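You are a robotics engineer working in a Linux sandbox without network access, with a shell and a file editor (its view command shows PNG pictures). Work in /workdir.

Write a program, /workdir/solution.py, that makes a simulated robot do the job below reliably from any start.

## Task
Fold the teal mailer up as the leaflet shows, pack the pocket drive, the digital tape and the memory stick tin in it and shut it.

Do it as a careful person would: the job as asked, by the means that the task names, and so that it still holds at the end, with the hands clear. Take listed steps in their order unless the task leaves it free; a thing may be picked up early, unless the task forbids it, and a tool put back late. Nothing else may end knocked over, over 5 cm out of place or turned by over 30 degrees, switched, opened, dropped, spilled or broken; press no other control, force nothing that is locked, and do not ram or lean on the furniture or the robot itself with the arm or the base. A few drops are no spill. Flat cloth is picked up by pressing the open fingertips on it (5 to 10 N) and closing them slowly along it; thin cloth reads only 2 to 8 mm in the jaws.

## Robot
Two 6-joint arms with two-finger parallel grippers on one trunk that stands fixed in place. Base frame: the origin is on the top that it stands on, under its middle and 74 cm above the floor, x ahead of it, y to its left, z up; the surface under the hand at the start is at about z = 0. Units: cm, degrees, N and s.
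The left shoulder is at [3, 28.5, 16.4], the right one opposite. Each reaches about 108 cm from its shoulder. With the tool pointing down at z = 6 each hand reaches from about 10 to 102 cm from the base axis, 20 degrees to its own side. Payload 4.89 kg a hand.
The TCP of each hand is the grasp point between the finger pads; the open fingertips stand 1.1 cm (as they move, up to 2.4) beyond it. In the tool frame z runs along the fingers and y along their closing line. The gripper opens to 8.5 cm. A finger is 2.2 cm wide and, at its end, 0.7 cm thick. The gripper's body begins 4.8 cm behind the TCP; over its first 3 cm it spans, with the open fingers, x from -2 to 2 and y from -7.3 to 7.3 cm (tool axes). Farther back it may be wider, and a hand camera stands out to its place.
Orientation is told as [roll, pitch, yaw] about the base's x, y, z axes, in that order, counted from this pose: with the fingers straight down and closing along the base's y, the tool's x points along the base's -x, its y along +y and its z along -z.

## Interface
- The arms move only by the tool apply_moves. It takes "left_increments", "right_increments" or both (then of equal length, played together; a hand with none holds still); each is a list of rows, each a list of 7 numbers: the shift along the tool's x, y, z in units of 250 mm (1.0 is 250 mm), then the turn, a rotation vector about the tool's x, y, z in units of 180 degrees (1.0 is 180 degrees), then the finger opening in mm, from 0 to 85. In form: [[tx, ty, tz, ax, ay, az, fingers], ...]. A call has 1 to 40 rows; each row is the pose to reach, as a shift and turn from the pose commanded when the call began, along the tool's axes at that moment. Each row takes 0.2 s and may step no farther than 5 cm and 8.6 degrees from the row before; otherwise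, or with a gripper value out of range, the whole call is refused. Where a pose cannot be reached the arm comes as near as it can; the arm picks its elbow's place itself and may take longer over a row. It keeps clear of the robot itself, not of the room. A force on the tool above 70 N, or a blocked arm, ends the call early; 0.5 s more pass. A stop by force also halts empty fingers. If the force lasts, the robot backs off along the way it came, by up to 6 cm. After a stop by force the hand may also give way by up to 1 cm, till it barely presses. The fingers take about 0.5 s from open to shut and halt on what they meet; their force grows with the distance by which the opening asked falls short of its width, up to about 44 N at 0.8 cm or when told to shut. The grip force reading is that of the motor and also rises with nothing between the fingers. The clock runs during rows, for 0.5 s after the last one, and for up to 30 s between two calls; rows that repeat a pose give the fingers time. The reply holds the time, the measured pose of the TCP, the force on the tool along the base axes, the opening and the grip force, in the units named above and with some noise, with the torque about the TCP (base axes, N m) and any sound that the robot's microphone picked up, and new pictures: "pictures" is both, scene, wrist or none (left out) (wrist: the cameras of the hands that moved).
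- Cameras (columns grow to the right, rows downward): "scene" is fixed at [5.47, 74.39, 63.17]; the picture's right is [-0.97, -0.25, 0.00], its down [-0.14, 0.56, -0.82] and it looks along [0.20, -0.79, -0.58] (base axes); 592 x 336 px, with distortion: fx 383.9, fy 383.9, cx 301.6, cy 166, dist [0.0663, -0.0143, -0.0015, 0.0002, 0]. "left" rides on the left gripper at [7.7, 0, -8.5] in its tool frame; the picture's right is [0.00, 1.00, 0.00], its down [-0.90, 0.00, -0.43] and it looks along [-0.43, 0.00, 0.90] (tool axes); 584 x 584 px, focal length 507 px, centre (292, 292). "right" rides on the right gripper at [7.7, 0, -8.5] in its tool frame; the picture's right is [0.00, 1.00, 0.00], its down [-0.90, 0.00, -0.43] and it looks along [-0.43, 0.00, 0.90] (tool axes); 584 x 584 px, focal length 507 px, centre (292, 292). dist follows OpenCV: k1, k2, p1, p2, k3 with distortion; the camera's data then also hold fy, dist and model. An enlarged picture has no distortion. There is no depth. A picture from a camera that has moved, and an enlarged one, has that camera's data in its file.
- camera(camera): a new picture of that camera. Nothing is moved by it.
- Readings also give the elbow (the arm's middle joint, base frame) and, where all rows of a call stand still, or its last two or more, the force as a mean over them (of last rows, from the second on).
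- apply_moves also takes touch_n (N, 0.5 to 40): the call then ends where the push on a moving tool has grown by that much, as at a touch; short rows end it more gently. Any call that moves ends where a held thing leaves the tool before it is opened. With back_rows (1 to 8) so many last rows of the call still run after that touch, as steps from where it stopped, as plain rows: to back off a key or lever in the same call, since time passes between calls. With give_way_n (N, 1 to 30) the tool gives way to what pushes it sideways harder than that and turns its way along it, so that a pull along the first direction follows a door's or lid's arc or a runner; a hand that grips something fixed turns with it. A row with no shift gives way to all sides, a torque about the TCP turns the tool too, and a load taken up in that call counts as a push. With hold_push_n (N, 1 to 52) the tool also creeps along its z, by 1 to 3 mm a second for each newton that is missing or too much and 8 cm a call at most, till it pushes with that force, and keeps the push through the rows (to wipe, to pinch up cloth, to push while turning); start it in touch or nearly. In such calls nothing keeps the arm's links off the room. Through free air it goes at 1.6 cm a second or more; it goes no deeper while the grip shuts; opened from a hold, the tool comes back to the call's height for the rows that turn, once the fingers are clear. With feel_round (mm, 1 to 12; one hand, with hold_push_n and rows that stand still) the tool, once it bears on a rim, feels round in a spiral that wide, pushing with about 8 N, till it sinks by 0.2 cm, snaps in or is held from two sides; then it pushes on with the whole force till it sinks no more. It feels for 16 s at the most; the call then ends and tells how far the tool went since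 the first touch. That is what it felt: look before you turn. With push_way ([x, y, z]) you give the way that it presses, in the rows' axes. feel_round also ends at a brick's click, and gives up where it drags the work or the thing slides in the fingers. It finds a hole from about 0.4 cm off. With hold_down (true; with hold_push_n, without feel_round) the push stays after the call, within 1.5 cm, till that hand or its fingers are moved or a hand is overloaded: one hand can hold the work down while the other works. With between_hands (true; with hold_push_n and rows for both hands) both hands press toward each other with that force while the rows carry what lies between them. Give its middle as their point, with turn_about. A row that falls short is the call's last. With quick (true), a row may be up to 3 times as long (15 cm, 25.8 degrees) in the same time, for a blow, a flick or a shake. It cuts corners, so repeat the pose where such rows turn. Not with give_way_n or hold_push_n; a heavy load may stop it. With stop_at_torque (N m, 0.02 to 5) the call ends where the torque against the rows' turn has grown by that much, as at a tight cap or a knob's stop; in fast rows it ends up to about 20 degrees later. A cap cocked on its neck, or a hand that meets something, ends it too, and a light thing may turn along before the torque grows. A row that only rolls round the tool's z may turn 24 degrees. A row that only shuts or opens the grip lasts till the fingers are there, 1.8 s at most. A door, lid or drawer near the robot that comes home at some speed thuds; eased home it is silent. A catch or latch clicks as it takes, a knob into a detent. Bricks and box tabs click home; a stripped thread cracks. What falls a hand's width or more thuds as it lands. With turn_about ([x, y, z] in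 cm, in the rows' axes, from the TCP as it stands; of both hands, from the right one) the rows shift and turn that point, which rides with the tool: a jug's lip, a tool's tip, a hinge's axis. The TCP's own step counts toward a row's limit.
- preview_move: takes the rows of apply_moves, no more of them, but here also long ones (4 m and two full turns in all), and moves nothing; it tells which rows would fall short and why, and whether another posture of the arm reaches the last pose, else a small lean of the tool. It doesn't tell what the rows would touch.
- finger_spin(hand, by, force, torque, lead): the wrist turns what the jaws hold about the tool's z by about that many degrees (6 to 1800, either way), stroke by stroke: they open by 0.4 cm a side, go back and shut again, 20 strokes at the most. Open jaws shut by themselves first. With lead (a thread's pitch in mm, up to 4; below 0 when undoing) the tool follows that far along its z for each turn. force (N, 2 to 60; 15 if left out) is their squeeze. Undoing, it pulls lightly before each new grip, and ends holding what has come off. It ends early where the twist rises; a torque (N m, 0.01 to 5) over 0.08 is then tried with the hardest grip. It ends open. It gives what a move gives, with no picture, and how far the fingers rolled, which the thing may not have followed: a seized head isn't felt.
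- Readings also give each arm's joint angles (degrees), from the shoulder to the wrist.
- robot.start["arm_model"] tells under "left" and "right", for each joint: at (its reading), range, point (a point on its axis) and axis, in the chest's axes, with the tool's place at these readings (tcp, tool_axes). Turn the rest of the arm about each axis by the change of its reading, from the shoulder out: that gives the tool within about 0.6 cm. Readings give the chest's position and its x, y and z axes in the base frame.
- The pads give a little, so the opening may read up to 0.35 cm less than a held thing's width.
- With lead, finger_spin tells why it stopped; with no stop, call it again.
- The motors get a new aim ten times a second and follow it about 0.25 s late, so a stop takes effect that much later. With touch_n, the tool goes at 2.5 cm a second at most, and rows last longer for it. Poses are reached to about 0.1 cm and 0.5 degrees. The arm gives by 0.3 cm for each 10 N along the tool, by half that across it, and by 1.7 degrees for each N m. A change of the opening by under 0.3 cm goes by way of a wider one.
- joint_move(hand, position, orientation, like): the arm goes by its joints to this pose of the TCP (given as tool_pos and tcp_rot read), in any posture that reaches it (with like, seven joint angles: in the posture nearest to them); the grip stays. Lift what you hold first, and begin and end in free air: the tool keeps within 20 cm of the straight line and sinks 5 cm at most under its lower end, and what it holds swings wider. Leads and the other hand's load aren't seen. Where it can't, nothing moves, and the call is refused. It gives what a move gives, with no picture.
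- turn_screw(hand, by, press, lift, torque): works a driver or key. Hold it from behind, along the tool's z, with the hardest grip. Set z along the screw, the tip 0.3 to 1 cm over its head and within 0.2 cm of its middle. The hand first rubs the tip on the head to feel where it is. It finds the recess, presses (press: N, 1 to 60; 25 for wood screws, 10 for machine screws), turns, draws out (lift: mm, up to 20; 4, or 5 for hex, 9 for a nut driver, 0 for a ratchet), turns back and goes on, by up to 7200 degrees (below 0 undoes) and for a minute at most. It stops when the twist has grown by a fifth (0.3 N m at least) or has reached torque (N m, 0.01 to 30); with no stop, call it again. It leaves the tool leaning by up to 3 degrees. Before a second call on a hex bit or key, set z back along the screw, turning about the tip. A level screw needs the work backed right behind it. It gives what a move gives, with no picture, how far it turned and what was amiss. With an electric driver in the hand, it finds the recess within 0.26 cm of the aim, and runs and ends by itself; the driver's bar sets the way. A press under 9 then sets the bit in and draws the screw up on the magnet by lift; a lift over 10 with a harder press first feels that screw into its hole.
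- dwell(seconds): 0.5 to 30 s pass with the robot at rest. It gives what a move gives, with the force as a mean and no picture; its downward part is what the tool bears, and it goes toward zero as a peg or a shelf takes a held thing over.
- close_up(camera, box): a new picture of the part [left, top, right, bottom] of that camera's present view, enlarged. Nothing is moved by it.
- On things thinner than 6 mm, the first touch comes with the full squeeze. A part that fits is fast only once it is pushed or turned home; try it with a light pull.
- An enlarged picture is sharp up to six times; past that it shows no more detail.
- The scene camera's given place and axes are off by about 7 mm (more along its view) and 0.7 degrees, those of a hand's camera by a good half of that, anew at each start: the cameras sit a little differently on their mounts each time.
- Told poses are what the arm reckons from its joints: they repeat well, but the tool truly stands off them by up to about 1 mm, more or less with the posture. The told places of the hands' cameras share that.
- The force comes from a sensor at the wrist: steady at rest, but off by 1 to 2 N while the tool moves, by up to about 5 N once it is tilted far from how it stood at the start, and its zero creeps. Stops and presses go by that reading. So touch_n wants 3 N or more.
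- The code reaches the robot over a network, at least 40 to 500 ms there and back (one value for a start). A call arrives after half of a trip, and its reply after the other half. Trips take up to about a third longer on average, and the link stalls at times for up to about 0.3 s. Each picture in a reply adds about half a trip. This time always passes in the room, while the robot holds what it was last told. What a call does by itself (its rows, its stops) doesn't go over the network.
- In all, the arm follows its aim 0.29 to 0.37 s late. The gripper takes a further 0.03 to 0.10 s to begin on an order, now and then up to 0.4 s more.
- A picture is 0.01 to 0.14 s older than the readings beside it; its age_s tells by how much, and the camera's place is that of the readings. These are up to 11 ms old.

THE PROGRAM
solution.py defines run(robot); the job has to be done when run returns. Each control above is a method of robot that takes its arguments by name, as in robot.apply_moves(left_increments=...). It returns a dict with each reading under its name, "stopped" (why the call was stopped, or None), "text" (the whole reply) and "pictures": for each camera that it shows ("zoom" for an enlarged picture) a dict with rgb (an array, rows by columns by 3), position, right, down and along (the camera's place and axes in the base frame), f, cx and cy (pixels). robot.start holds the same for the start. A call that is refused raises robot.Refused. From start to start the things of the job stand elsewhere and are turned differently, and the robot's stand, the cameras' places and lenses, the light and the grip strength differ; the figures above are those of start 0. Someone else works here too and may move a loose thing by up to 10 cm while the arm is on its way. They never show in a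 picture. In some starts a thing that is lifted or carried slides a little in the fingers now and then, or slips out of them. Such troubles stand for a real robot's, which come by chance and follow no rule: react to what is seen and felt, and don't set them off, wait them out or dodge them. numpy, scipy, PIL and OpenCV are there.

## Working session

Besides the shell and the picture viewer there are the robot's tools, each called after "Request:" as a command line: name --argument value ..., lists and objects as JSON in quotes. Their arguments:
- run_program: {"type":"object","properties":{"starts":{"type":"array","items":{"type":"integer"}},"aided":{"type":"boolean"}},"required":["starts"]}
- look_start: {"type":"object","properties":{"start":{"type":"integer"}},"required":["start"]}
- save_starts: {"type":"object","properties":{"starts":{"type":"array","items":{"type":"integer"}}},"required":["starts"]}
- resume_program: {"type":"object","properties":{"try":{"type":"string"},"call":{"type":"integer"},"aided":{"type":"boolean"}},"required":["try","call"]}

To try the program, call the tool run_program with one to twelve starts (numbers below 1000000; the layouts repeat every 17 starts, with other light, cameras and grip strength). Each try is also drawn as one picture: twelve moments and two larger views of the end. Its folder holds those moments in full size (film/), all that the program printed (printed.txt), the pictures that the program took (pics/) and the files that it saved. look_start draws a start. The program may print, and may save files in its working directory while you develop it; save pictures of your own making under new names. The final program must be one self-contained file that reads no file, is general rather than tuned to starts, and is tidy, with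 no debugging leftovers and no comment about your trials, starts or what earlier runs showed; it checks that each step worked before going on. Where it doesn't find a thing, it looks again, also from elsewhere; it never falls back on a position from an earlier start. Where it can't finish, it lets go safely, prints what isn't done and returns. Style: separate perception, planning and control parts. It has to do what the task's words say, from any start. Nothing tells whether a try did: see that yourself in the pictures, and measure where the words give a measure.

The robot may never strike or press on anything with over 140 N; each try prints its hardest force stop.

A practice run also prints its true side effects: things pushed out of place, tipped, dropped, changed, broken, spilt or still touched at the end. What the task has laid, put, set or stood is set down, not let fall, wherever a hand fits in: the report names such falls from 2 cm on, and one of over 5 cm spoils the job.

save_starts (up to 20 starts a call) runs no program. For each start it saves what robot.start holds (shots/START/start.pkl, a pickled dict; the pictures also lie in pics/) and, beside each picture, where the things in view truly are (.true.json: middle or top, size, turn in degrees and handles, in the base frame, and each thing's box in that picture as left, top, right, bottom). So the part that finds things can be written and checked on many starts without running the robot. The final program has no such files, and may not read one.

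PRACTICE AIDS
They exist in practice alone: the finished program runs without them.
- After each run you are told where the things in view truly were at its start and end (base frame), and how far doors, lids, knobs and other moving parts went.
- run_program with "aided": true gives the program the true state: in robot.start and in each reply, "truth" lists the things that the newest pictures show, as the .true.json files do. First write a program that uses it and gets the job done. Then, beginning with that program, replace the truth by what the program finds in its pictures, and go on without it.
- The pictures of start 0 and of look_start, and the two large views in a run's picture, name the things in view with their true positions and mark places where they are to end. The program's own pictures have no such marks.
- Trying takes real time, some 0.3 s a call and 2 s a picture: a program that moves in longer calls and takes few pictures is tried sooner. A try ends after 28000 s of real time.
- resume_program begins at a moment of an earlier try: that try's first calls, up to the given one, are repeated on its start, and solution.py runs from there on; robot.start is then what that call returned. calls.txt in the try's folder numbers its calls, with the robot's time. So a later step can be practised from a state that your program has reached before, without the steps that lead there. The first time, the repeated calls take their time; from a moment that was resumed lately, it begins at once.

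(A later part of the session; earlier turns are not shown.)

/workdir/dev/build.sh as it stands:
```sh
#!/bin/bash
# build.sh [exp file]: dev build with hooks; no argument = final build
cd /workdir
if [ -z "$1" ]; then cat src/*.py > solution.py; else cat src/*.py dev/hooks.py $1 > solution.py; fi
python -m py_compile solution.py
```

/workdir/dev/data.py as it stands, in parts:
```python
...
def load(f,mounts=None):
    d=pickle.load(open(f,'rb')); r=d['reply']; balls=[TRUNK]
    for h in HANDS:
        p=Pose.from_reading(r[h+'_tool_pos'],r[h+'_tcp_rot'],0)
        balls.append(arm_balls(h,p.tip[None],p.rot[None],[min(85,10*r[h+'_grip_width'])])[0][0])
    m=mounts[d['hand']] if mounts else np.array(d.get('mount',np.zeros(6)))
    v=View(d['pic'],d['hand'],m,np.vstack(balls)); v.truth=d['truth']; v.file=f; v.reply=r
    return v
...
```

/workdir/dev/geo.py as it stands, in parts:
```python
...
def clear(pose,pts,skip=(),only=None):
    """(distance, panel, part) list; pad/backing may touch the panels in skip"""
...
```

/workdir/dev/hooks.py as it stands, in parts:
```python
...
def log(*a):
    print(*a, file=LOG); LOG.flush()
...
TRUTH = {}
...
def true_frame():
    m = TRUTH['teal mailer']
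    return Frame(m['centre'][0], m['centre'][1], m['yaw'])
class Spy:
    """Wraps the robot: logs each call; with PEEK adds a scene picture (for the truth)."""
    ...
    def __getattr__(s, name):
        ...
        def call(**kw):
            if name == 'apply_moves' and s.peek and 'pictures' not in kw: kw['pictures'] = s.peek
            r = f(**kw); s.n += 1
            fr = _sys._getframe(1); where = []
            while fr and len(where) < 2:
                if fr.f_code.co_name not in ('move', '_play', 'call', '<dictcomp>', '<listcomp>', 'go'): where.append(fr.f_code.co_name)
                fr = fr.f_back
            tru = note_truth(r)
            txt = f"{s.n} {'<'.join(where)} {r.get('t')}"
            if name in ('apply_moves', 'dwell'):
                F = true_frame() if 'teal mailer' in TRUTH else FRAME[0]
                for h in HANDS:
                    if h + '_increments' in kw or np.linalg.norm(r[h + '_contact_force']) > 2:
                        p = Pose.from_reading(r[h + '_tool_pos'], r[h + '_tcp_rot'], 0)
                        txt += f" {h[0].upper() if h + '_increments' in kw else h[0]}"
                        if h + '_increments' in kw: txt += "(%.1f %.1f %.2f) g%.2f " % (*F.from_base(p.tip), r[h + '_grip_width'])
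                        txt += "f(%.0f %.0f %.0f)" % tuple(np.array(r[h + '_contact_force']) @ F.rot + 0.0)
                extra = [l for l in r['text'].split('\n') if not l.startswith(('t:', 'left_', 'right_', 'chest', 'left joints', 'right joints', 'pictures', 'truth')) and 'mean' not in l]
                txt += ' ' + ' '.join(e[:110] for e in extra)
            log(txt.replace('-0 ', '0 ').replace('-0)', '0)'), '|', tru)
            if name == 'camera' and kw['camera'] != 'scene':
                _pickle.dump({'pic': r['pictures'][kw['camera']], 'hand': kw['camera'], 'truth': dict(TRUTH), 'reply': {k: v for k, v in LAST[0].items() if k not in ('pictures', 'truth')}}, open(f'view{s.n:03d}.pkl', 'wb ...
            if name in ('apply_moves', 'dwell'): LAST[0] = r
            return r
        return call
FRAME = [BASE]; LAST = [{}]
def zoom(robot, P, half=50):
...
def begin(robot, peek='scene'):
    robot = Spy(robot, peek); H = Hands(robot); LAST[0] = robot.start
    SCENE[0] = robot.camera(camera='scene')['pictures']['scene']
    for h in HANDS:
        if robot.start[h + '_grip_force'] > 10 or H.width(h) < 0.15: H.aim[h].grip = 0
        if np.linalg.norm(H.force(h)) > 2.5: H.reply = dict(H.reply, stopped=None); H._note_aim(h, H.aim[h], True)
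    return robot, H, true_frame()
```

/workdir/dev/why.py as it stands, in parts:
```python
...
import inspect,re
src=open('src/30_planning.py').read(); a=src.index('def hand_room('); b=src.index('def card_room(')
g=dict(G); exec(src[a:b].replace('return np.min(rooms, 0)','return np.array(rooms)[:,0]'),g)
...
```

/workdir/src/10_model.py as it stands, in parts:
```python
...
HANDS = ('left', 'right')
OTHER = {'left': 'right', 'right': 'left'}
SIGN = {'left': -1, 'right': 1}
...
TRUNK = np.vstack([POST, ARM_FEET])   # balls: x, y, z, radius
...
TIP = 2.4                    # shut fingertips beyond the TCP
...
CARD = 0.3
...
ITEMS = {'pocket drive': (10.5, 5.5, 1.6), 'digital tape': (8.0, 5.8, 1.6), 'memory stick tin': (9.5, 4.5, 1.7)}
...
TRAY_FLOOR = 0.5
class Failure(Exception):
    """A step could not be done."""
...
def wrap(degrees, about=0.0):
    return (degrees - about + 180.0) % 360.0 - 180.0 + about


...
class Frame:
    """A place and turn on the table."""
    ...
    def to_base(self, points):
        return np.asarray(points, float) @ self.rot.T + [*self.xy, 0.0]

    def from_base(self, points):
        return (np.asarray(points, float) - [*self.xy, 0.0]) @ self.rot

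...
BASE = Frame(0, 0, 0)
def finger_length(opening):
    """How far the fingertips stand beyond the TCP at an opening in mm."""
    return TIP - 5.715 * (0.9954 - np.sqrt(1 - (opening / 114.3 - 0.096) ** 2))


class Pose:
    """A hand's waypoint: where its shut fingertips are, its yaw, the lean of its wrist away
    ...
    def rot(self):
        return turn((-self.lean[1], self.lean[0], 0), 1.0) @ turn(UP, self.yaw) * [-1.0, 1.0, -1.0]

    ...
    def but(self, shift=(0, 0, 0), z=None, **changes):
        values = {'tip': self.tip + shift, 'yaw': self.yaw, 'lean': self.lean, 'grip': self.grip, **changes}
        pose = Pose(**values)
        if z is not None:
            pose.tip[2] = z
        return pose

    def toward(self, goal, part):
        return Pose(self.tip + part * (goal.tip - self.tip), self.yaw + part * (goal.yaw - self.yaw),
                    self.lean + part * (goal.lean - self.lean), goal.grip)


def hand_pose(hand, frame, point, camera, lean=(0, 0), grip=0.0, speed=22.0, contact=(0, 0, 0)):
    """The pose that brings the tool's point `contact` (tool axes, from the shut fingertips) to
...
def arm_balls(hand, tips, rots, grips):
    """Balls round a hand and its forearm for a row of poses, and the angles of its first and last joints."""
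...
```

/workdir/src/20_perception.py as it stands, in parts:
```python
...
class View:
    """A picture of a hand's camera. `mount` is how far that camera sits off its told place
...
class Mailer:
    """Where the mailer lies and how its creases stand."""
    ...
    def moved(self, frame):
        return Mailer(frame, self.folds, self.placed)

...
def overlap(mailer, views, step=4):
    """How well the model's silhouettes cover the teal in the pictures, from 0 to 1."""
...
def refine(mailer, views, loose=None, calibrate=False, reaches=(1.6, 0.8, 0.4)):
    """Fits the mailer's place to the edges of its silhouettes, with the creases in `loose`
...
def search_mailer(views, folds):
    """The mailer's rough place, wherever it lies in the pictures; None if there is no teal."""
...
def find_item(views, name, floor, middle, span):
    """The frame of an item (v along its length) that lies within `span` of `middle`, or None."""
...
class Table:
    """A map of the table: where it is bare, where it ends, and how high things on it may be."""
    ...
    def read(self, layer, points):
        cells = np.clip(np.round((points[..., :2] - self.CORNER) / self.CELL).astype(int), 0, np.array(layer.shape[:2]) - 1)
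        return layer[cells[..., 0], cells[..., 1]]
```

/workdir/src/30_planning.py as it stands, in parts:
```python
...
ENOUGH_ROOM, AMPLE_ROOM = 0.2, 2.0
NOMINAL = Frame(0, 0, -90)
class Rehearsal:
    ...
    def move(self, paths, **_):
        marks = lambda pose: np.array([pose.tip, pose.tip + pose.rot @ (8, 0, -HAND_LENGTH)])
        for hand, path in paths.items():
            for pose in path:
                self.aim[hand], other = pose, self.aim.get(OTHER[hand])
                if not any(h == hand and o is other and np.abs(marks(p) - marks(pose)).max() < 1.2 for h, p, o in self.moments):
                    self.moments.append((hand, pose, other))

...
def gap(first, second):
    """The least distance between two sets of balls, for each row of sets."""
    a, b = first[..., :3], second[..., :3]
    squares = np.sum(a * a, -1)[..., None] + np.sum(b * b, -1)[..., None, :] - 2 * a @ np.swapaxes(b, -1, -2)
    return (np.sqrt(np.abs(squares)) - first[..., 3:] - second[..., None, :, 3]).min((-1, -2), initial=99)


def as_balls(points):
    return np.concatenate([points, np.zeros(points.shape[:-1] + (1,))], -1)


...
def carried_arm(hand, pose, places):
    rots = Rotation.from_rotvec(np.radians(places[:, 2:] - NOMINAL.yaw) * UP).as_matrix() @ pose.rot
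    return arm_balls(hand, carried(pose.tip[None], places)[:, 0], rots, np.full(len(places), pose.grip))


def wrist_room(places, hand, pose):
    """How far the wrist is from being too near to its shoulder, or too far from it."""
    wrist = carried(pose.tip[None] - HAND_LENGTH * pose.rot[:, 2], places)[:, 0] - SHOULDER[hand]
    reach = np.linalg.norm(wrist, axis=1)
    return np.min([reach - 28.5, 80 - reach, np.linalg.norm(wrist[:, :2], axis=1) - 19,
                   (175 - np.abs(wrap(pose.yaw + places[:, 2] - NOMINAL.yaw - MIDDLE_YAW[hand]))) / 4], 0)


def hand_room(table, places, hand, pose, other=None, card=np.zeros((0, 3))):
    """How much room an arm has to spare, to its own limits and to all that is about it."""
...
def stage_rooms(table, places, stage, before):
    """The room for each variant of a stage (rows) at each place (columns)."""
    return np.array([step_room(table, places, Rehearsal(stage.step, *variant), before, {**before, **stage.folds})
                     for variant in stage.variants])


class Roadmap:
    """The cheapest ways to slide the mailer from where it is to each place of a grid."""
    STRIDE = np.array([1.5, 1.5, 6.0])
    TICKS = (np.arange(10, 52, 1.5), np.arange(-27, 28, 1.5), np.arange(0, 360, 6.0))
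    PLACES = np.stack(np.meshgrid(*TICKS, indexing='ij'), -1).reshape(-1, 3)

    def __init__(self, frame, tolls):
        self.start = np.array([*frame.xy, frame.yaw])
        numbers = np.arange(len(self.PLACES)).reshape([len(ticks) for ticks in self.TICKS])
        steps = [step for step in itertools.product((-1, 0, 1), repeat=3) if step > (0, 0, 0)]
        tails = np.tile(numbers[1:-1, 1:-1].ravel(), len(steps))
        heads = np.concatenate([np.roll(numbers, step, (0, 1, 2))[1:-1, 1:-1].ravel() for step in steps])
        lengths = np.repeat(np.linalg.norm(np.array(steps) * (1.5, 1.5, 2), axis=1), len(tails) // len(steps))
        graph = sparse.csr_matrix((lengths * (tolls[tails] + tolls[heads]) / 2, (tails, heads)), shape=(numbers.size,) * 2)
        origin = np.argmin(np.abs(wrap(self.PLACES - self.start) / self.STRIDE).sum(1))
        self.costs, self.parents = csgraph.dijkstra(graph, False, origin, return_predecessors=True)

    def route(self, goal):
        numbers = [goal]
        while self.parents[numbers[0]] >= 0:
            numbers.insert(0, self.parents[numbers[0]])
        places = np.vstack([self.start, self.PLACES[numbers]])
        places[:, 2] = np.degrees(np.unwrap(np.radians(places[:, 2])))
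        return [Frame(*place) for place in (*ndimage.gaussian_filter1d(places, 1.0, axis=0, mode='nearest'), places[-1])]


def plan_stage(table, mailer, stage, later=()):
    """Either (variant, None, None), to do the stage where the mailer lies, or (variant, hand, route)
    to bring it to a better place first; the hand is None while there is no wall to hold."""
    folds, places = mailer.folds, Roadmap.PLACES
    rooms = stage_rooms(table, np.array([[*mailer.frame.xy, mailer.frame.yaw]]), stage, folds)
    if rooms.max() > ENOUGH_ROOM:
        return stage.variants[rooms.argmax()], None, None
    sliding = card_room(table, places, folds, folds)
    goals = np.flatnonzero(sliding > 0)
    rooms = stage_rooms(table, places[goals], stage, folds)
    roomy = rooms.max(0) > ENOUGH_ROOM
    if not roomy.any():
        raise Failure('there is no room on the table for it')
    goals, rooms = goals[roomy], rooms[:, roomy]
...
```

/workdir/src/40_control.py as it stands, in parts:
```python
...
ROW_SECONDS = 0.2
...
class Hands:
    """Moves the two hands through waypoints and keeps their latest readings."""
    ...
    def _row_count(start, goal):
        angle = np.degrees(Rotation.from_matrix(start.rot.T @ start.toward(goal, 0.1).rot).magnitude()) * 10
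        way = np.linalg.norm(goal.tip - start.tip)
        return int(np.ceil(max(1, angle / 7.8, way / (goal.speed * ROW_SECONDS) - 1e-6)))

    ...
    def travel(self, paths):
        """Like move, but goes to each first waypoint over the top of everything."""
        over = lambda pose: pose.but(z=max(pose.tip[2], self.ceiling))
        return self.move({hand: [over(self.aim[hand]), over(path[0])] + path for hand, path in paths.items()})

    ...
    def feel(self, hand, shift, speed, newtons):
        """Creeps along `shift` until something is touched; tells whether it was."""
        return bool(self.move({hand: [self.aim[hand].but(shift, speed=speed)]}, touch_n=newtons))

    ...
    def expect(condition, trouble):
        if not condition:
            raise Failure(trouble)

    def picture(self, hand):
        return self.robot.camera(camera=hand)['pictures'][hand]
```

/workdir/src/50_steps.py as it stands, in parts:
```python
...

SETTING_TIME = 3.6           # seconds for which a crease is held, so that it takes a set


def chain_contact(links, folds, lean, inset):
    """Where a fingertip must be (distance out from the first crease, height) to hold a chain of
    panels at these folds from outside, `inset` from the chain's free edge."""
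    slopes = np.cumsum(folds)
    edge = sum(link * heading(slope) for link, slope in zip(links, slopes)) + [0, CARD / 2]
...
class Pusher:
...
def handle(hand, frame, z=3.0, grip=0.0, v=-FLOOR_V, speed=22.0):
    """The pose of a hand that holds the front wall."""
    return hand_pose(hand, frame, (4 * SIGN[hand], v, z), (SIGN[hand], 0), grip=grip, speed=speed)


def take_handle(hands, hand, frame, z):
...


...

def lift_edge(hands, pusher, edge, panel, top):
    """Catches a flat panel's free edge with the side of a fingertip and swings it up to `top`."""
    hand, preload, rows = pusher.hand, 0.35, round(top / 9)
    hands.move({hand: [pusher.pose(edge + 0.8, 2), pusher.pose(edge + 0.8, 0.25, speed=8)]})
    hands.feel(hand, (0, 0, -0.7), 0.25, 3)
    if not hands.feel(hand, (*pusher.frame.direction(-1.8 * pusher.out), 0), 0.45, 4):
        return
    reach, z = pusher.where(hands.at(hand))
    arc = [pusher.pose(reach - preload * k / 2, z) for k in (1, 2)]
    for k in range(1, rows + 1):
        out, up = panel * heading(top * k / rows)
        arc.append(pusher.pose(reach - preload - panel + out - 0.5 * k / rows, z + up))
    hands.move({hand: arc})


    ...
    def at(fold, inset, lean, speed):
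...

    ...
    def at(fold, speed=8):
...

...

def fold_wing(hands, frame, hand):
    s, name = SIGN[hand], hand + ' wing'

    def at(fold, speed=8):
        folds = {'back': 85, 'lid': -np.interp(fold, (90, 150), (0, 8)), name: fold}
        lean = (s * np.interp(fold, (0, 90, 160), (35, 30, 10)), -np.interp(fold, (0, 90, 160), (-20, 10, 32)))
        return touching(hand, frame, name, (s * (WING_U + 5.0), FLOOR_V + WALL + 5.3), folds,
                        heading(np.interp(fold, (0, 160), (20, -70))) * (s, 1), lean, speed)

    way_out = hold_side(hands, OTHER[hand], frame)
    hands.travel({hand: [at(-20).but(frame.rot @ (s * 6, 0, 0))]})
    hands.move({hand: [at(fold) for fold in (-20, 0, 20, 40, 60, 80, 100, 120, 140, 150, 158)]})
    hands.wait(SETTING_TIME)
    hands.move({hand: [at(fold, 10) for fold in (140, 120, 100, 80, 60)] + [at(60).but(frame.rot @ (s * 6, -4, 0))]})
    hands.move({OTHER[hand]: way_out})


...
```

```bash
cd /workdir && python - <<'E'
s=open('src/50_steps.py').read()
a=s.index('def lift_edge(')
s=s[:a]+'''def slide_by_handle(hands, hand, frame, route):
    take_handle(hands, hand, frame, 1.2)
    path = [hands.aim[hand]]
    for place in route:
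        pose = handle(hand, place, 1.2, speed=7)
        path.append(pose.but(yaw=wrap(pose.yaw, path[-1].yaw), speed=7))
    hands.move({hand: path})
    hands.move({hand: [path[-1].but(grip=30)] * 2 + [path[-1].but(z=11, grip=30)]})


def drag_blank(hands, frame, goal):
    """Drags the flat blank toward `goal` with two fingertips. They slip on it, so they go farther than it is to."""
    v = np.clip(frame.from_base((36, frame.xy[1], 0))[1], -3, 16)
    starts, ends = {}, {}
    for hand, s in SIGN.items():
        spot = frame.to_base((0, v, CARD)) - (0, 7.5 * s, 0)
        way = goal.to_base(frame.from_base(spot)) - spot
        slip = way * (1 / DRAG_YIELD - 1) / 2
        starts[hand] = Pose(spot - slip, 90 * s, (0, -8 * s))
        ends[hand] = starts[hand].but(way + 2 * slip)
    seconds = max(np.linalg.norm(ends[hand].tip - starts[hand].tip) for hand in HANDS) / 2.4
    hands.travel({hand: [pose.but(z=3), pose.but(z=CARD + 0.35, speed=7)] for hand, pose in starts.items()})
    hands.move({hand: [pose] * 5 + [pose.but((ends[hand].tip - pose.tip) * (1, 1, 0) * part)
                                    for part in np.linspace(0, 1, int(seconds / ROW_SECONDS) + 2)]
                for hand, pose in hands.aim.items()}, hold_push_n=10)
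    hands.move({hand: [pose.but(z=8, speed=12)] for hand, pose in hands.aim.items()})


'''+s[a:]
a=s.index('def fold_wing(')
s=s[:a]+'''def item_hold(hand, frame, name, z, shut=False, u=0.0, v=0.0, speed=22.0):
    """The pose of a hand across an item in `frame`. It leans toward -v, to fit in under the tuck."""
    width = 10 * ITEMS[name][1]
    return hand_pose(hand, frame, (u, v + 0.3, z), (0, -1), (0, -ITEM_LEAN), 0 if shut else width + 14, speed,
                     contact=(0, 0, finger_length(width) - TIP))


def pick_item(hands, hand, item, name):
    """Feels for what the item lies on, grips it just above that, and lifts it."""
    hands.move({hand: [item_hold(hand, item, name, 4)]})
    hands.expect(not hands.feel(hand, (0, 0, -2.7), 1.5, 8), 'the fingers came down on something')
    hands.feel(hand, (0, 0, -1.6), 0.5, 4)
    low = hands.at(hand).tip[2] + 0.55
    hands.move({hand: [item_hold(hand, item, name, low, speed=3)] + [item_hold(hand, item, name, low, True)] * 3})
    hands.expect(holds_item(hands, hand, name), 'it is not between the fingers')
    hands.move({hand: [item_hold(hand, item, name, 3, True, speed=5), item_hold(hand, item, name, CARRY_HEIGHT, True, speed=15)]})


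def holds_item(hands, hand, name):
    return abs(hands.width(hand) - ITEMS[name][1]) < 0.4


def packing_path(hand, frame, name, side, level, shut=True):
    """From beside the mailer, over its side wall and down to just above `level`."""
    return [item_hold(hand, frame, name, z, shut, u, v, speed) for u, v, z, speed in (
        (20 * side, -3, CARRY_HEIGHT, 15), (0, -3, CARRY_HEIGHT, 15), (0, STACK_V, CARRY_HEIGHT - 1.5, 8),
        (0, STACK_V, level + GRIP_HEIGHT + 1.2, 6))]


def reach_in(hands, frame, hand, name, side):
    hands.move({hand: packing_path(hand, frame, name, side, CARD)})


'''+s[a:]
s=s.replace("""so that it takes a set
""","""so that it takes a set
DRAG_YIELD = 0.55            # the share of the fingers' way by which a dragged blank follows
ITEM_LEAN = 28.0
GRIP_HEIGHT = 0.75           # of the fingertips above a held item's underside
CARRY_HEIGHT = 10.7
STACK_V = 0.25               # the stack stands a little back, to leave room for the tuck
""")
open('src/50_steps.py','w').write(s)

s=open('src/30_planning.py').read()
s+='''def plan_pick(table, mailer, item, name):
    """The hand to fetch an item with, the item's frame turned the better way round for it,
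    and the side of the mailer that it is brought in from."""
    card = as_balls(mailer.place(RIM_PANEL, RIM_POINT))
    card, here = card[card[:, 2] > 8], np.array([[0, 0, NOMINAL.yaw]])
    side = 1 if mailer.frame.from_base((*item.xy, 0))[0] > 0 else -1

    def room(hand, frame):
        low, hover = (item_hold(hand, frame, name, z) for z in (1, 7))
        return min(wrist_room(here, hand, low)[0], hand_room(table, here, hand, hover)[0],
                   gap(carried_arm(hand, low, here)[0][0], card), 2) + (SIGN[hand] == side)

    return (*max(itertools.product(HANDS, (item, Frame(*item.xy, item.yaw + 180))), key=lambda option: room(*option)
                 - abs(wrap(option[1].yaw - mailer.frame.yaw)) / 400), side)


'''
open('src/30_planning.py','w').write(s)
E
cat > src/60_job.py <<'E'
# ======================================================================================
# The job
# ======================================================================================

Stage = collections.namedtuple('Stage', 'name step variants folds')
EITHER_HAND = [('left',), ('right',)]
ATTEMPTS = 4

TRAY_STAGES = [
    Stage('front wall', raise_front_wall, list(itertools.product(HANDS, (-6, -3, 3, 6), (-1, 1))),
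          {'front': 87, 'left front ear': -25, 'right front ear': -25}),
    Stage('back wall', raise_back_wall, EITHER_HAND,
          {'back': 86, 'lid': 0, 'tuck': 28, 'left back ear': -25, 'right back ear': -25}),
    *[Stage(hand + ' ears', fold_ears, [(hand,)], {hand + ' front ear': 82, hand + ' back ear': 82}) for hand in HANDS],
    *[Stage(hand + ' side wall', roll_side, [(hand, hold)], {hand + ' outer': 90, hand + ' top': 90, hand + ' inner': 90})
      for hand, hold in (('right', press_on_floor), ('left', hold_side))],
]
LID_STAGES = [
    *[Stage(hand + ' wing', fold_wing, [(hand,)], {hand + ' wing': 94}) for hand in HANDS],
    Stage('tuck flap', crease_tuck, EITHER_HAND, {'tuck': 54}),
    Stage('lid', shut_lid, EITHER_HAND, {'lid': 93, 'tuck': 86}),
]


class Scout:
    """Takes the hands' cameras to where they see, and keeps what is known of the scene."""

    def __init__(self, hands):
        self.hands = hands
        self.mounts = {hand: np.zeros(6) for hand in HANDS}
        self.mailer = self.table = None
        self.items, self.views = {}, []

    def view(self, hand):
        poses = {each: self.hands.at(each) for each in HANDS}
        arms = [arm_balls(each, pose.tip[None], pose.rot[None], [min(85, 10 * self.hands.width(each))])[0][0]
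                for each, pose in poses.items()]
        return View(self.hands.picture(hand), hand, self.mounts[hand], np.vstack([TRUNK, *arms]))

    def views_from(self, x, y, apart, z, yaw, lean=0):
        """Two views, with the hands mirrored about the line through (x, y)."""
        self.hands.travel({hand: [Pose((x, y - s * apart, z), s * yaw, (lean, 0), 85)] * 2 for hand, s in SIGN.items()})
        return [self.view(hand) for hand in HANDS]

    def sweep(self):
        return sum((self.views_from(*spot) for spot in ((28, 0, 17, 48, 0, 15), (24, 0, 15, 40, 90), (34, 0, 13, 30, 155))), [])

    def survey(self):
        for _ in range(ATTEMPTS):
            views = self.sweep()
            mailer = search_mailer(views[:4], {})
            mailer = mailer and refine(mailer, views, calibrate=True)
            if mailer and overlap(mailer, views) > 0.85:
                break
        else:
            raise Failure('the flat mailer was not found')
        self.mailer = mailer
        self.items = {name: find_item(views[:2], name, TRAY_FLOOR, (35, 0), 42) for name in ITEMS}
        self.table = Table(views, mailer, [item for item in self.items.values() if item])

    def look(self, expected=None):
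        """Finds the mailer anew, wherever it has got to."""
        for _ in range(ATTEMPTS):
            x, y = self.mailer.frame.xy
            folds = {**self.mailer.folds, **(expected or {})}
            loose = {name: 10 for name, fold in folds.items() if fold}
            self.views = self.views_from(max(x, 25), y, 20, 42, 90)
            mailer = refine(Mailer(self.mailer.frame, folds), self.views, loose)
            if overlap(mailer, self.views) < 0.85:
                rough = search_mailer(self.views, folds) or mailer
                mailer = max(mailer, refine(rough, self.views, loose), key=lambda fit: overlap(fit, self.views))
            self.seen, self.mailer = mailer, self.mailer.moved(mailer.frame)
            if overlap(mailer, self.views) > 0.7 and np.linalg.norm(mailer.frame.xy - (x, y)) < 6:
                return
        raise Failure('the mailer was lost from sight')

    def confirm(self, hand):
        """Makes sure, with the other hand's camera, that the mailer is still where `hand` is making for."""
        view = self.view(OTHER[hand])
        now = refine(self.seen, [view])
        if np.linalg.norm(now.frame.xy - self.seen.frame.xy) > 0.7 or abs(now.frame.yaw - self.seen.frame.yaw) > 2.5 \
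                or overlap(now, [view]) < 0.7:
            raise Failure('the mailer has moved')


class Job:
    """Takes the stages in order, and checks each one before going on."""

    def __init__(self, robot):
        self.hands = Hands(robot)
        self.scout = Scout(self.hands)
        self.hands.before_touch = self.scout.confirm

    def make_room(self, stage, later=()):
        """Slides the mailer to where the stage can be done, and returns how it is to be done there."""
        scout = self.scout
        for _ in range(ATTEMPTS):
            variant, hand, route = plan_stage(scout.table, scout.mailer, stage, later)
            if not route:
                return variant
            if hand:
                slide_by_handle(self.hands, hand, scout.mailer.frame, route)
                scout.mailer = scout.mailer.moved(route[-1])
                scout.look()
            else:
                self.drag(route, stage)
        raise Failure('the mailer could not be brought to a free spot')

    def drag(self, route, stage):
        scout = self.scout
        for _ in range(12):
            drag_blank(self.hands, scout.mailer.frame, next_stop(scout.mailer.frame, route))
            scout.look()
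            if room_in_place(scout.table, scout.mailer, stage).max() > 2 * ENOUGH_ROOM:
                return

    def fold(self, stage, later):
        variant = self.make_room(stage, later)
        stage.step(self.hands, self.scout.mailer.frame, *variant)
        if 'back' in stage.folds:
            self.hands.ceiling = 30
        self.scout.look(stage.folds)
        self.scout.mailer = Mailer(self.scout.mailer.frame, {**self.scout.mailer.folds, **stage.folds})

    def hover_over(self, name):
        """Brings a hand close over an item, looking as it goes; returns the hand, the item's frame and its way in."""
        scout = self.scout
        for z in (14, 7, 7, 7):
            hand, item, side = plan_pick(scout.table, scout.mailer, scout.items[name], name)
            (self.hands.travel if z > 7 else self.hands.move)({hand: [item_hold(hand, item, name, z)] * 2})
            seen = scout.items[name] = find_item([scout.view(hand)], name, TRAY_FLOOR, item.xy, z / 2)
            self.hands.expect(seen, 'it is not where it was seen before')
            if z == 7 and np.linalg.norm(seen.xy - item.xy) < 1.5:
                return hand, Frame(*seen.xy, item.yaw + wrap(2 * (seen.yaw - item.yaw)) / 2), side
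        raise Failure('it does not stay in one place')

    def pack(self, name, level):
        scout, hands = self.scout, self.hands
        hand, _, side = plan_pick(scout.table, scout.mailer, scout.items[name], name)
        self.make_room(Stage(name, reach_in, [(hand, name, side)], {}), LID_STAGES)
        hand, item, side = self.hover_over(name)
        pick_item(hands, hand, item, name)
        path = packing_path(hand, scout.mailer.frame, name, side, level)
        hands.move({hand: path[:1]})
        scout.view(hand)
        hands.before_touch(hand)
        hands.move({hand: path[1:]})
        hands.feel(hand, (0, 0, -2), 0.5, 4)
        hands.move({hand: [hands.aim[hand].but(grip=10 * ITEMS[name][1] + 14)] * 2
                    + packing_path(hand, scout.mailer.frame, name, side, level, False)[::-1]})
        scout.look()
        scout.items[name] = find_item(scout.views, name, level, scout.mailer.frame.xy, 5)

    def run(self):
        self.scout.survey()
        self.hands.ceiling = 12
        self.scout.look()
        for number, stage in enumerate(TRAY_STAGES):
            self.fold(stage, TRAY_STAGES[number + 1:] + LID_STAGES)
        level = CARD
        for name, (_, _, thickness) in ITEMS.items():
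            self.pack(name, level)
            level += thickness
        for number, stage in enumerate(LID_STAGES):
            self.fold(stage, LID_STAGES[number + 1:])


def run(robot):
    Job(robot).run()
E
python - <<'E'
s=open('/workdir/src/30_planning.py').read()
s=s.replace("""    rooms = stage_rooms(table, np.array([[*mailer.frame.xy, mailer.frame.yaw]]), stage, folds)
""","""    rooms = room_in_place(table, mailer, stage)
""")
s=s.replace('''class Roadmap:''','''def room_in_place(table, mailer, stage):
    return stage_rooms(table, np.array([[*mailer.frame.xy, mailer.frame.yaw]]), stage, mailer.folds)[:, 0]


def next_stop(frame, route, stride=5.0):
    """The farthest place along the route that the card can be taken to in one stroke."""
    marks = np.array([(8, 16, 0), (-8, 16, 0), (0, -3, 0)])
    ways = np.array([np.linalg.norm(place.to_base(marks) - frame.to_base(marks), axis=1).max() for place in route])
    number = np.flatnonzero(ways <= ways.min() + stride)[-1]
    part, place = stride / max(ways[number], stride), route[number]
    return Frame(*(frame.xy + part * (place.xy - frame.xy)), frame.yaw + part * wrap(place.yaw - frame.yaw))


class Roadmap:''')
open('/workdir/src/30_planning.py','w').write(s)
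E
grep -n "before_touch" src/*.py
```

```text
src/30_planning.py:34:    before_touch = expect = feel = force = grip = press_down = wait = width = ignore
src/40_control.py:19:        self.before_touch = lambda hand: None
src/50_steps.py:52:    hands.before_touch(hand)
src/50_steps.py:70:    hands.before_touch(hand)
src/50_steps.py:89:    hands.before_touch(hand)
src/50_steps.py:356:    hands.before_touch(other)
src/60_job.py:92:        self.hands.before_touch = self.scout.confirm
src/60_job.py:146:        hands.before_touch(hand)
```

```bash
cd /workdir
python - <<'E'
s=open('/workdir/src/60_job.py').read()
s=s.replace('''making for."""
        view = self.view(OTHER[hand])''','''making for."""
        if self.hands.aim[OTHER[hand]].tip[2] < 25:
            return
        view = self.view(OTHER[hand])''')
open('/workdir/src/60_job.py','w').write(s)
E
cat > dev/paths.py <<'E'
"""Clearance of all free-air poses of each step against the card before/after."""
import sys; sys.path.insert(0,'dev')
from geo import *
class Rec(Rehearsal):
    def __init__(s,step,ceiling,*v):
        s.aim={h:Pose((0,-20*SIGN[h],42),90*SIGN[h],(0,0),85) for h in HANDS}; s.calls=[]; s.clicks=0; s.ceiling=ceiling; step(s,NOMINAL,*v)
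    def move(s,paths,**_):
        for h,path in paths.items():
            rows=[]
            for p in path:
                n=Hands._row_count(s.aim[h],p.but(speed=6)); rows+=[s.aim[h].toward(p,(k+1)/n) for k in range(n)]; s.aim[h]=p
            s.calls.append((h,rows,sys._getframe(1).f_lineno if sys._getframe(1).f_code.co_name not in('travel','knead') else sys._getframe(2).f_lineno))
    travel=Hands.travel
folds={}
stages=TRAY_STAGES+[Stage('pack',reach_in,[('left','pocket drive',-1)],{})]+LID_STAGES
for st in stages:
    after={**folds,**st.folds}
    if st.name not in('front wall',) and (not sys.argv[1:] or st.name in sys.argv[1:]):
        A,B=card(folds,NOMINAL),card(after,NOMINAL); print(st.name)
        for h,rows,line in Rec(st.step,30 if 'back' in folds else 12,*st.variants[-1]).calls:
            o=[]
            for C in (A,B):
                w=min((clear(p,C)[0]+(tuple(NOMINAL.from_base(p.tip).round(1).tolist()),) for p in rows[::1+len(rows)//40]))
                o.append('%s %s/%s %s'%w)
            print('   ',h[0],line,' || '.join(o))
    folds=after
E
python dev/paths.py 2>&1 | cut -c1-170
```

```text
back wall
    r 69 2.77 front/pad (4.0, -6.7, 9.0) || 2.77 front/pad (4.0, -6.7, 9.0)
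    r 71 -0.7 front/pad (4.0, -6.2, 1.2) || -0.7 front/pad (4.0, -6.2, 1.2)
    r 176 -0.7 front/pad (4.0, -6.2, 1.0) || -0.7 front/pad (4.0, -6.2, 1.0)
    l 177 6.95 tuck/pad (2.5, 33.6, 7.2) || 9.58 tuck/backing (-10.4, 14.4, 29.1)
    l 126 0.66 tuck/pad (2.5, 33.6, 0.2) || 16.17 lid/camera (2.5, 33.6, 5.0)
    l 135 0.31 tuck/pad (2.5, 33.2, 0.2) || 11.68 lid/camera (2.5, 29.1, 6.1)
    l 179 6.01 tuck/pad (2.5, 30.1, 6.3) || 12.68 lid/camera (2.5, 30.1, 6.3)
    l 51 8.42 left inner/pad (-18.5, 2.0, 9.0) || -0.81 left wing/links (-12.9, 9.7, 12.0)
    l 53 0.12 left inner/pad (-18.5, 2.0, 0.6) || 0.12 left inner/pad (-18.5, 2.0, 0.6)
    r 181 0.88 front/links (4.0, -6.2, 1.2) || -2.05 tuck/body (5.9, 3.2, 10.9)
    r 182 0.17 tuck/pad (7.9, 29.0, 0.8) || 13.75 right back ear/links (8.8, 29.0, 0.8)
    r 183 0.67 tuck/pad (7.7, 28.6, 1.5) || 6.32 right wing/links (7.1, 19.0, 14.8)
    r 184 4.09 floor/pad (3.0, 4.6, 4.7) || -2.91 lid/body (3.0, 4.6, 4.7)
    r 186 1.75 floor/pad (3.0, 2.0, 2.1) || -3.88 tuck/body (3.0, 2.7, 3.1)
    r 188 2.5 floor/pad (3.0, 2.7, 3.0) || -3.98 tuck/body (3.0, 3.5, 3.8)
    l 189 1.28 left inner/pad (-18.5, 2.0, 1.8) || 1.28 left inner/pad (-18.5, 2.0, 1.8)
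left ears
    r 51 1.4 tuck/body (6.5, -0.7, 9.0) || 1.4 tuck/body (6.5, -0.7, 9.0)
    r 53 0.35 floor/pad (6.5, -0.7, 0.6) || 0.35 floor/pad (6.5, -0.7, 0.6)
    l 220 -0.67 left back ear/pad (-13.8, 8.5, 2.4) || -0.7 left back ear/links (-7.2, 2.3, 2.4)
    l 222 1.26 floor/pad (-8.3, 1.8, 2.4) || -0.75 left back ear/backing (-8.3, 1.8, 2.4)
    l 220 -0.8 left front ear/links (-13.9, -7.4, 2.4) || -0.73 left front ear/pad (-9.6, -1.7, 2.4)
    l 222 1.72 floor/pad (-7.4, -2.2, 2.4) || -0.73 left front ear/pad (-9.6, -1.7, 2.4)
    r 223 1.07 lid/links (6.5, -0.7, 1.8) || 1.07 lid/links (6.5, -0.7, 1.8)
right ears
    l 51 1.4 tuck/body (-6.5, -0.7, 9.0) || 1.4 tuck/body (-6.5, -0.7, 9.0)
    l 53 0.35 floor/pad (-6.5, -0.7, 0.6) || 0.35 floor/pad (-6.5, -0.7, 0.6)
    r 220 -0.72 right back ear/pad (13.8, 8.5, 2.4) || -0.75 right back ear/backing (9.1, 1.7, 2.4)
    r 222 1.26 floor/pad (8.3, 1.8, 2.4) || -0.75 right back ear/backing (9.1, 1.7, 2.4)
    r 220 -0.8 right front ear/links (13.9, -7.4, 2.4) || -0.75 right front ear/pad (9.6, -1.7, 2.4)
    r 222 1.72 floor/pad (7.4, -2.2, 2.4) || -0.75 right front ear/pad (9.6, -1.7, 2.4)
    l 223 1.07 lid/links (-6.5, -0.7, 1.8) || 1.07 lid/links (-6.5, -0.7, 1.8)
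right side wall
    l 51 1.4 tuck/body (-6.5, -0.7, 9.0) || 1.4 tuck/body (-6.5, -0.7, 9.0)
    l 53 0.35 floor/pad (-6.5, -0.7, 0.6) || 0.35 floor/pad (-6.5, -0.7, 0.6)
    r 251 5.75 right inner/pad (26.4, -0.8, 6.0) || 8.83 right wing/backbox (26.4, -0.8, 6.0)
    r 126 0.66 right inner/pad (26.4, -0.8, 0.2) || 8.64 right wing/backbox (26.4, -0.8, 0.2)
    r 135 0.31 right inner/pad (26.0, -0.8, 0.2) || 4.89 right wing/links (21.0, -0.8, 6.7)
    r 254 0.68 tuck/backbox (8.5, -0.8, 9.4) || 0.68 tuck/backbox (8.5, -0.8, 9.4)
    r 256 -0.46 right front ear/backing (8.3, -0.8, 4.8) || -0.46 right front ear/backing (8.3, -0.8, 4.8)
    r 258 -0.59 right front ear/backing (9.5, 0.0, 0.1) || -0.71 right top/body (9.5, 0.0, 0.1)
    r 262 -0.24 right back ear/pad (9.5, 0.0, 0.8) || -0.24 right back ear/pad (9.5, 0.0, 0.8)
    l 264 1.07 lid/links (-6.5, -0.7, 1.8) || 1.07 lid/links (-6.5, -0.7, 1.8)
left side wall
    r 88 2.0 front/pad (9.5, -4.7, 9.5) || 2.0 front/pad (9.5, -4.7, 9.5)
    r 90 -0.35 right front ear/pad (9.5, -3.2, 4.0) || -0.35 right front ear/pad (9.5, -3.2, 4.0)
    l 251 5.75 left inner/pad (-26.4, -0.8, 6.0) || 8.83 left wing/backbox (-26.4, -0.8, 6.0)
    l 126 0.66 left inner/pad (-26.4, -0.8, 0.2) || 8.64 left wing/backbox (-26.4, -0.8, 0.2)
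    l 135 0.31 left inner/pad (-26.0, -0.8, 0.2) || 4.89 left wing/links (-21.0, -0.8, 6.7)
    l 254 0.68 tuck/backbox (-8.5, -0.8, 9.4) || 0.68 tuck/backbox (-8.5, -0.8, 9.4)
    l 256 -0.46 left front ear/backing (-8.3, -0.8, 4.8) || -0.46 left front ear/backing (-8.3, -0.8, 4.8)
    l 258 -0.59 left front ear/backing (-9.5, 0.0, 0.1) || -0.71 left top/body (-9.5, 0.0, 0.1)
    l 262 -0.24 left back ear/pad (-9.5, 0.0, 0.8) || -0.24 left back ear/pad (-9.5, 0.0, 0.8)
    r 264 0.27 front/links (9.5, -3.2, 4.0) || 0.27 front/links (9.5, -3.2, 4.0)
pack
    l 298 1.08 floor/pad (0.0, 0.7, 1.9) || 1.08 floor/pad (0.0, 0.7, 1.9)
left wing
    r 88 2.0 front/pad (9.5, -4.7, 9.5) || 2.0 front/pad (9.5, -4.7, 9.5)
    r 90 -0.35 right front ear/pad (9.5, -3.2, 4.0) || -0.35 right front ear/pad (9.5, -3.2, 4.0)
    l 311 3.85 left wing/pad (-19.1, 9.7, 15.8) || 9.57 lid/pad (-19.1, 9.7, 18.2)
    l 312 -0.75 left wing/pad (-13.8, 6.6, 12.6) || -0.84 left wing/links (-4.8, 4.7, 13.1)
    l 314 0.33 left wing/links (-12.3, 3.5, 12.8) || -0.8 left wing/links (-5.0, 4.6, 13.1)
    r 315 0.27 front/links (9.5, -3.2, 4.0) || 0.27 front/links (9.5, -3.2, 4.0)
right wing
    l 88 2.0 front/pad (-9.5, -4.7, 9.5) || 2.0 front/pad (-9.5, -4.7, 9.5)
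    l 90 -0.33 left front ear/pad (-9.5, -3.2, 4.0) || -0.33 left front ear/pad (-9.5, -3.2, 4.0)
    r 311 3.85 right wing/pad (19.1, 9.7, 15.8) || 9.57 lid/pad (19.1, 9.7, 18.2)
    r 312 -0.75 right wing/pad (13.8, 6.6, 12.6) || -0.84 right wing/links (4.8, 4.7, 13.1)
    r 314 0.33 right wing/links (12.3, 3.5, 12.8) || -0.8 right wing/links (5.0, 4.6, 13.1)
    l 315 0.27 front/links (-9.5, -3.2, 4.0) || 0.27 front/links (-9.5, -3.2, 4.0)
tuck flap
    l 88 2.0 front/pad (-9.5, -4.7, 9.5) || 2.0 front/pad (-9.5, -4.7, 9.5)
    l 90 -0.33 left front ear/pad (-9.5, -3.2, 4.0) || -0.33 left front ear/pad (-9.5, -3.2, 4.0)
    r 326 0.39 tuck/pad (0.0, 6.4, 25.5) || 3.15 tuck/pad (0.0, 6.4, 25.5)
    r 327 -0.8 tuck/pad (0.0, 4.8, 24.3) || -0.8 tuck/pad (0.0, 2.6, 22.3)
    r 328 0.67 tuck/pad (0.0, 3.0, 24.3) || -0.39 tuck/pad (0.0, 1.8, 22.5)
    l 329 0.27 front/links (-9.5, -3.2, 4.0) || 0.27 front/links (-9.5, -3.2, 4.0)
lid
    l 355 4.15 lid/pad (-13.0, 10.4, 18.4) || 4.22 back/pad (-13.0, 10.4, 6.9)
    l 357 0.17 back/backing (0.0, 7.4, 1.5) || 0.17 back/backing (0.0, 7.4, 1.5)
    r 358 1.52 lid/pad (0.0, 7.0, 22.2) || 11.7 back/backing (0.0, 7.0, 22.2)
    r 359 -0.6 tuck/backing (0.0, 4.7, 18.9) || 10.0 back/pad (0.0, 4.7, 18.9)
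    r 360 -1.32 tuck/body (0.0, 0.8, 15.0) || 0.21 lid/pad (0.0, -3.1, 8.5)
    r 362 -0.32 tuck/body (-0.0, -4.8, 7.3) || -0.35 lid/pad (-0.0, -4.8, 7.3)
    r 364 -0.73 tuck/body (-0.0, -3.5, 11.7) || 0.47 lid/pad (-0.0, -4.8, 8.1)
    l 364 1.06 back/pad (0.0, 8.4, 1.5) || 1.06 back/pad (0.0, 8.4, 1.5)
```

```bash
cd /workdir && python - <<'E'
s=open('/workdir/src/60_job.py').read()
a=s.index('    def run(self):')
s=s[:a]+'''    def begin(self):
        self.scout.survey()
        self.hands.ceiling = 12
        self.scout.look()

    def tasks(self):
        stages = TRAY_STAGES + LID_STAGES
        folding = [('fold the ' + stage.name, self.fold, stage, stages[number + 1:]) for number, stage in enumerate(stages)]
        levels = CARD + np.cumsum([0] + [size[2] for size in ITEMS.values()])
        packing = [('pack the ' + name, self.pack, name, level) for name, level in zip(ITEMS, levels)]
        return [('find the mailer', self.begin)] + folding[:len(TRAY_STAGES)] + packing + folding[len(TRAY_STAGES):]

    def run(self):
        for words, action, *arguments in self.tasks():
            action(*arguments)


def run(robot):
    Job(robot).run()
'''
open('/workdir/src/60_job.py','w').write(s)
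s=open('/workdir/dev/hooks.py').read()
s=s.replace("'truth': dict(TRUTH),","'truth': dict(TRUTH), 'tag': TAG[0], 'mount': MOUNTS[0][kw['camera']].copy(),")
s=s.replace("FRAME = [BASE];","TAG = ['']; MOUNTS = [{h: np.zeros(6) for h in HANDS}]; FRAME = [BASE];")
open('/workdir/dev/hooks.py','w').write(s)
E
cat > dev/exp_job.py <<'E'
PEEK = 'scene'
STATE = None      # path of a state file to resume from
STOP = 99
import traceback as _tb, time as _time
def _short(k): return {'front':'F','back':'B','lid':'L','tuck':'T'}.get(k) or ''.join(w[0] for w in k.split())
def _wrap(cls, name, after):
    f = getattr(cls, name) if not isinstance(cls, dict) else cls[name]
    def call(*a, **k):
        t = _time.process_time(); r = f(*a, **k); after(r, _time.process_time() - t, *a); return r
    if isinstance(cls, dict): cls[name] = call
    else: setattr(cls, name, call)
def _looked(r, t, s, *a):
    m = s.seen; txt = ''
    if 'teal mailer' in TRUTH:
        F = true_frame(); txt = 'err (%.2f %.2f) %.1f' % (*F.from_base((*m.frame.xy, 0))[:2], wrap(m.frame.yaw - F.yaw))
    log('   LOOK (%.1f %.1f %.0f)' % (*m.frame.xy, wrap(m.frame.yaw)), txt, 'ov %.2f' % overlap(m, s.views), ' '.join('%s=%.0f' % (_short(k), v) for k, v in m.folds.items()), '%.1fs' % t)
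def _planned(r, t, tb, m, st, *a):
    log('   PLAN', st.name, [v for v in r[0] if not callable(v)], r[1], r[2] and '(%.1f %.1f %.0f)' % (*r[2][-1].xy, wrap(r[2][-1].yaw)), '%.1fs' % t)
def _found(r, t, views, name, *a):
    txt = r and '(%.1f %.1f %.0f)' % (*r.xy, r.yaw)
    if r and name in TRUTH: txt += ' err (%.2f %.2f)' % tuple(-r.from_base(TRUTH[name]['centre'])[:2])
    log('   ITEM', name, txt, '%.1fs' % t)
_wrap(Scout, 'look', _looked); _wrap(globals(), 'plan_stage', _planned); _wrap(globals(), 'find_item', _found)
_print = print
def print(*a, **k):
    if 'file' in k: _print(*a, **k)
    else: _print(*a); log('   PRINT', *a)
def run(robot):
    robot = Spy(robot, PEEK if robot.start.get('truth') else None); LAST[0] = robot.start
    job = Job(robot); S = job.scout; first = 0
    if STATE:
        d = _pickle.load(open(STATE, 'rb')); first = d['k']; S.mounts = d['mounts']; S.mailer = Mailer(Frame(*d['frame']), d['folds'])
        S.items = {n: f and Frame(*f) for n, f in d['items'].items()}; S.table = Table.__new__(Table); S.table.__dict__.update(d['table']); job.hands.ceiling = d['ceiling']
        MOUNTS[0] = S.mounts; S.look()
    MOUNTS[0] = S.mounts
    tasks = job.tasks()
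    def staged(k, words, action):
        def call(*a):
            TAG[0] = words; log('==', k, words, 'call', robot.n, 't', job.hands.reply['t'])
            if S.table and k not in done:
                done.add(k); FRAME[0] = S.mailer.frame
                _pickle.dump({'k': k, 'mounts': S.mounts, 'frame': (*S.mailer.frame.xy, S.mailer.frame.yaw), 'folds': S.mailer.folds, 'ceiling': job.hands.ceiling,
                              'items': {n: f and (*f.xy, f.yaw) for n, f in S.items.items()}, 'table': {a: b.astype('f4') for a, b in S.table.__dict__.items()}}, open(f'state{k:02d}.pkl', 'wb'))
            return action(*a)
        return call
    done = set()
    job.tasks = lambda: [(w, staged(k, w, f), *a) for k, (w, f, *a) in enumerate(tasks)][first:STOP]
    try: job.run()
    except Exception: log(_tb.format_exc()); _print('EXCEPTION', _tb.format_exc().splitlines()[-1])
E
sed -i 's/^STOP = .*/STOP = 3/' dev/exp_job.py; dev/build.sh dev/exp_job.py; df -h /workdir | tail -1
```

```text
/dev/vda        252G  2.0G   80G   3% /
```

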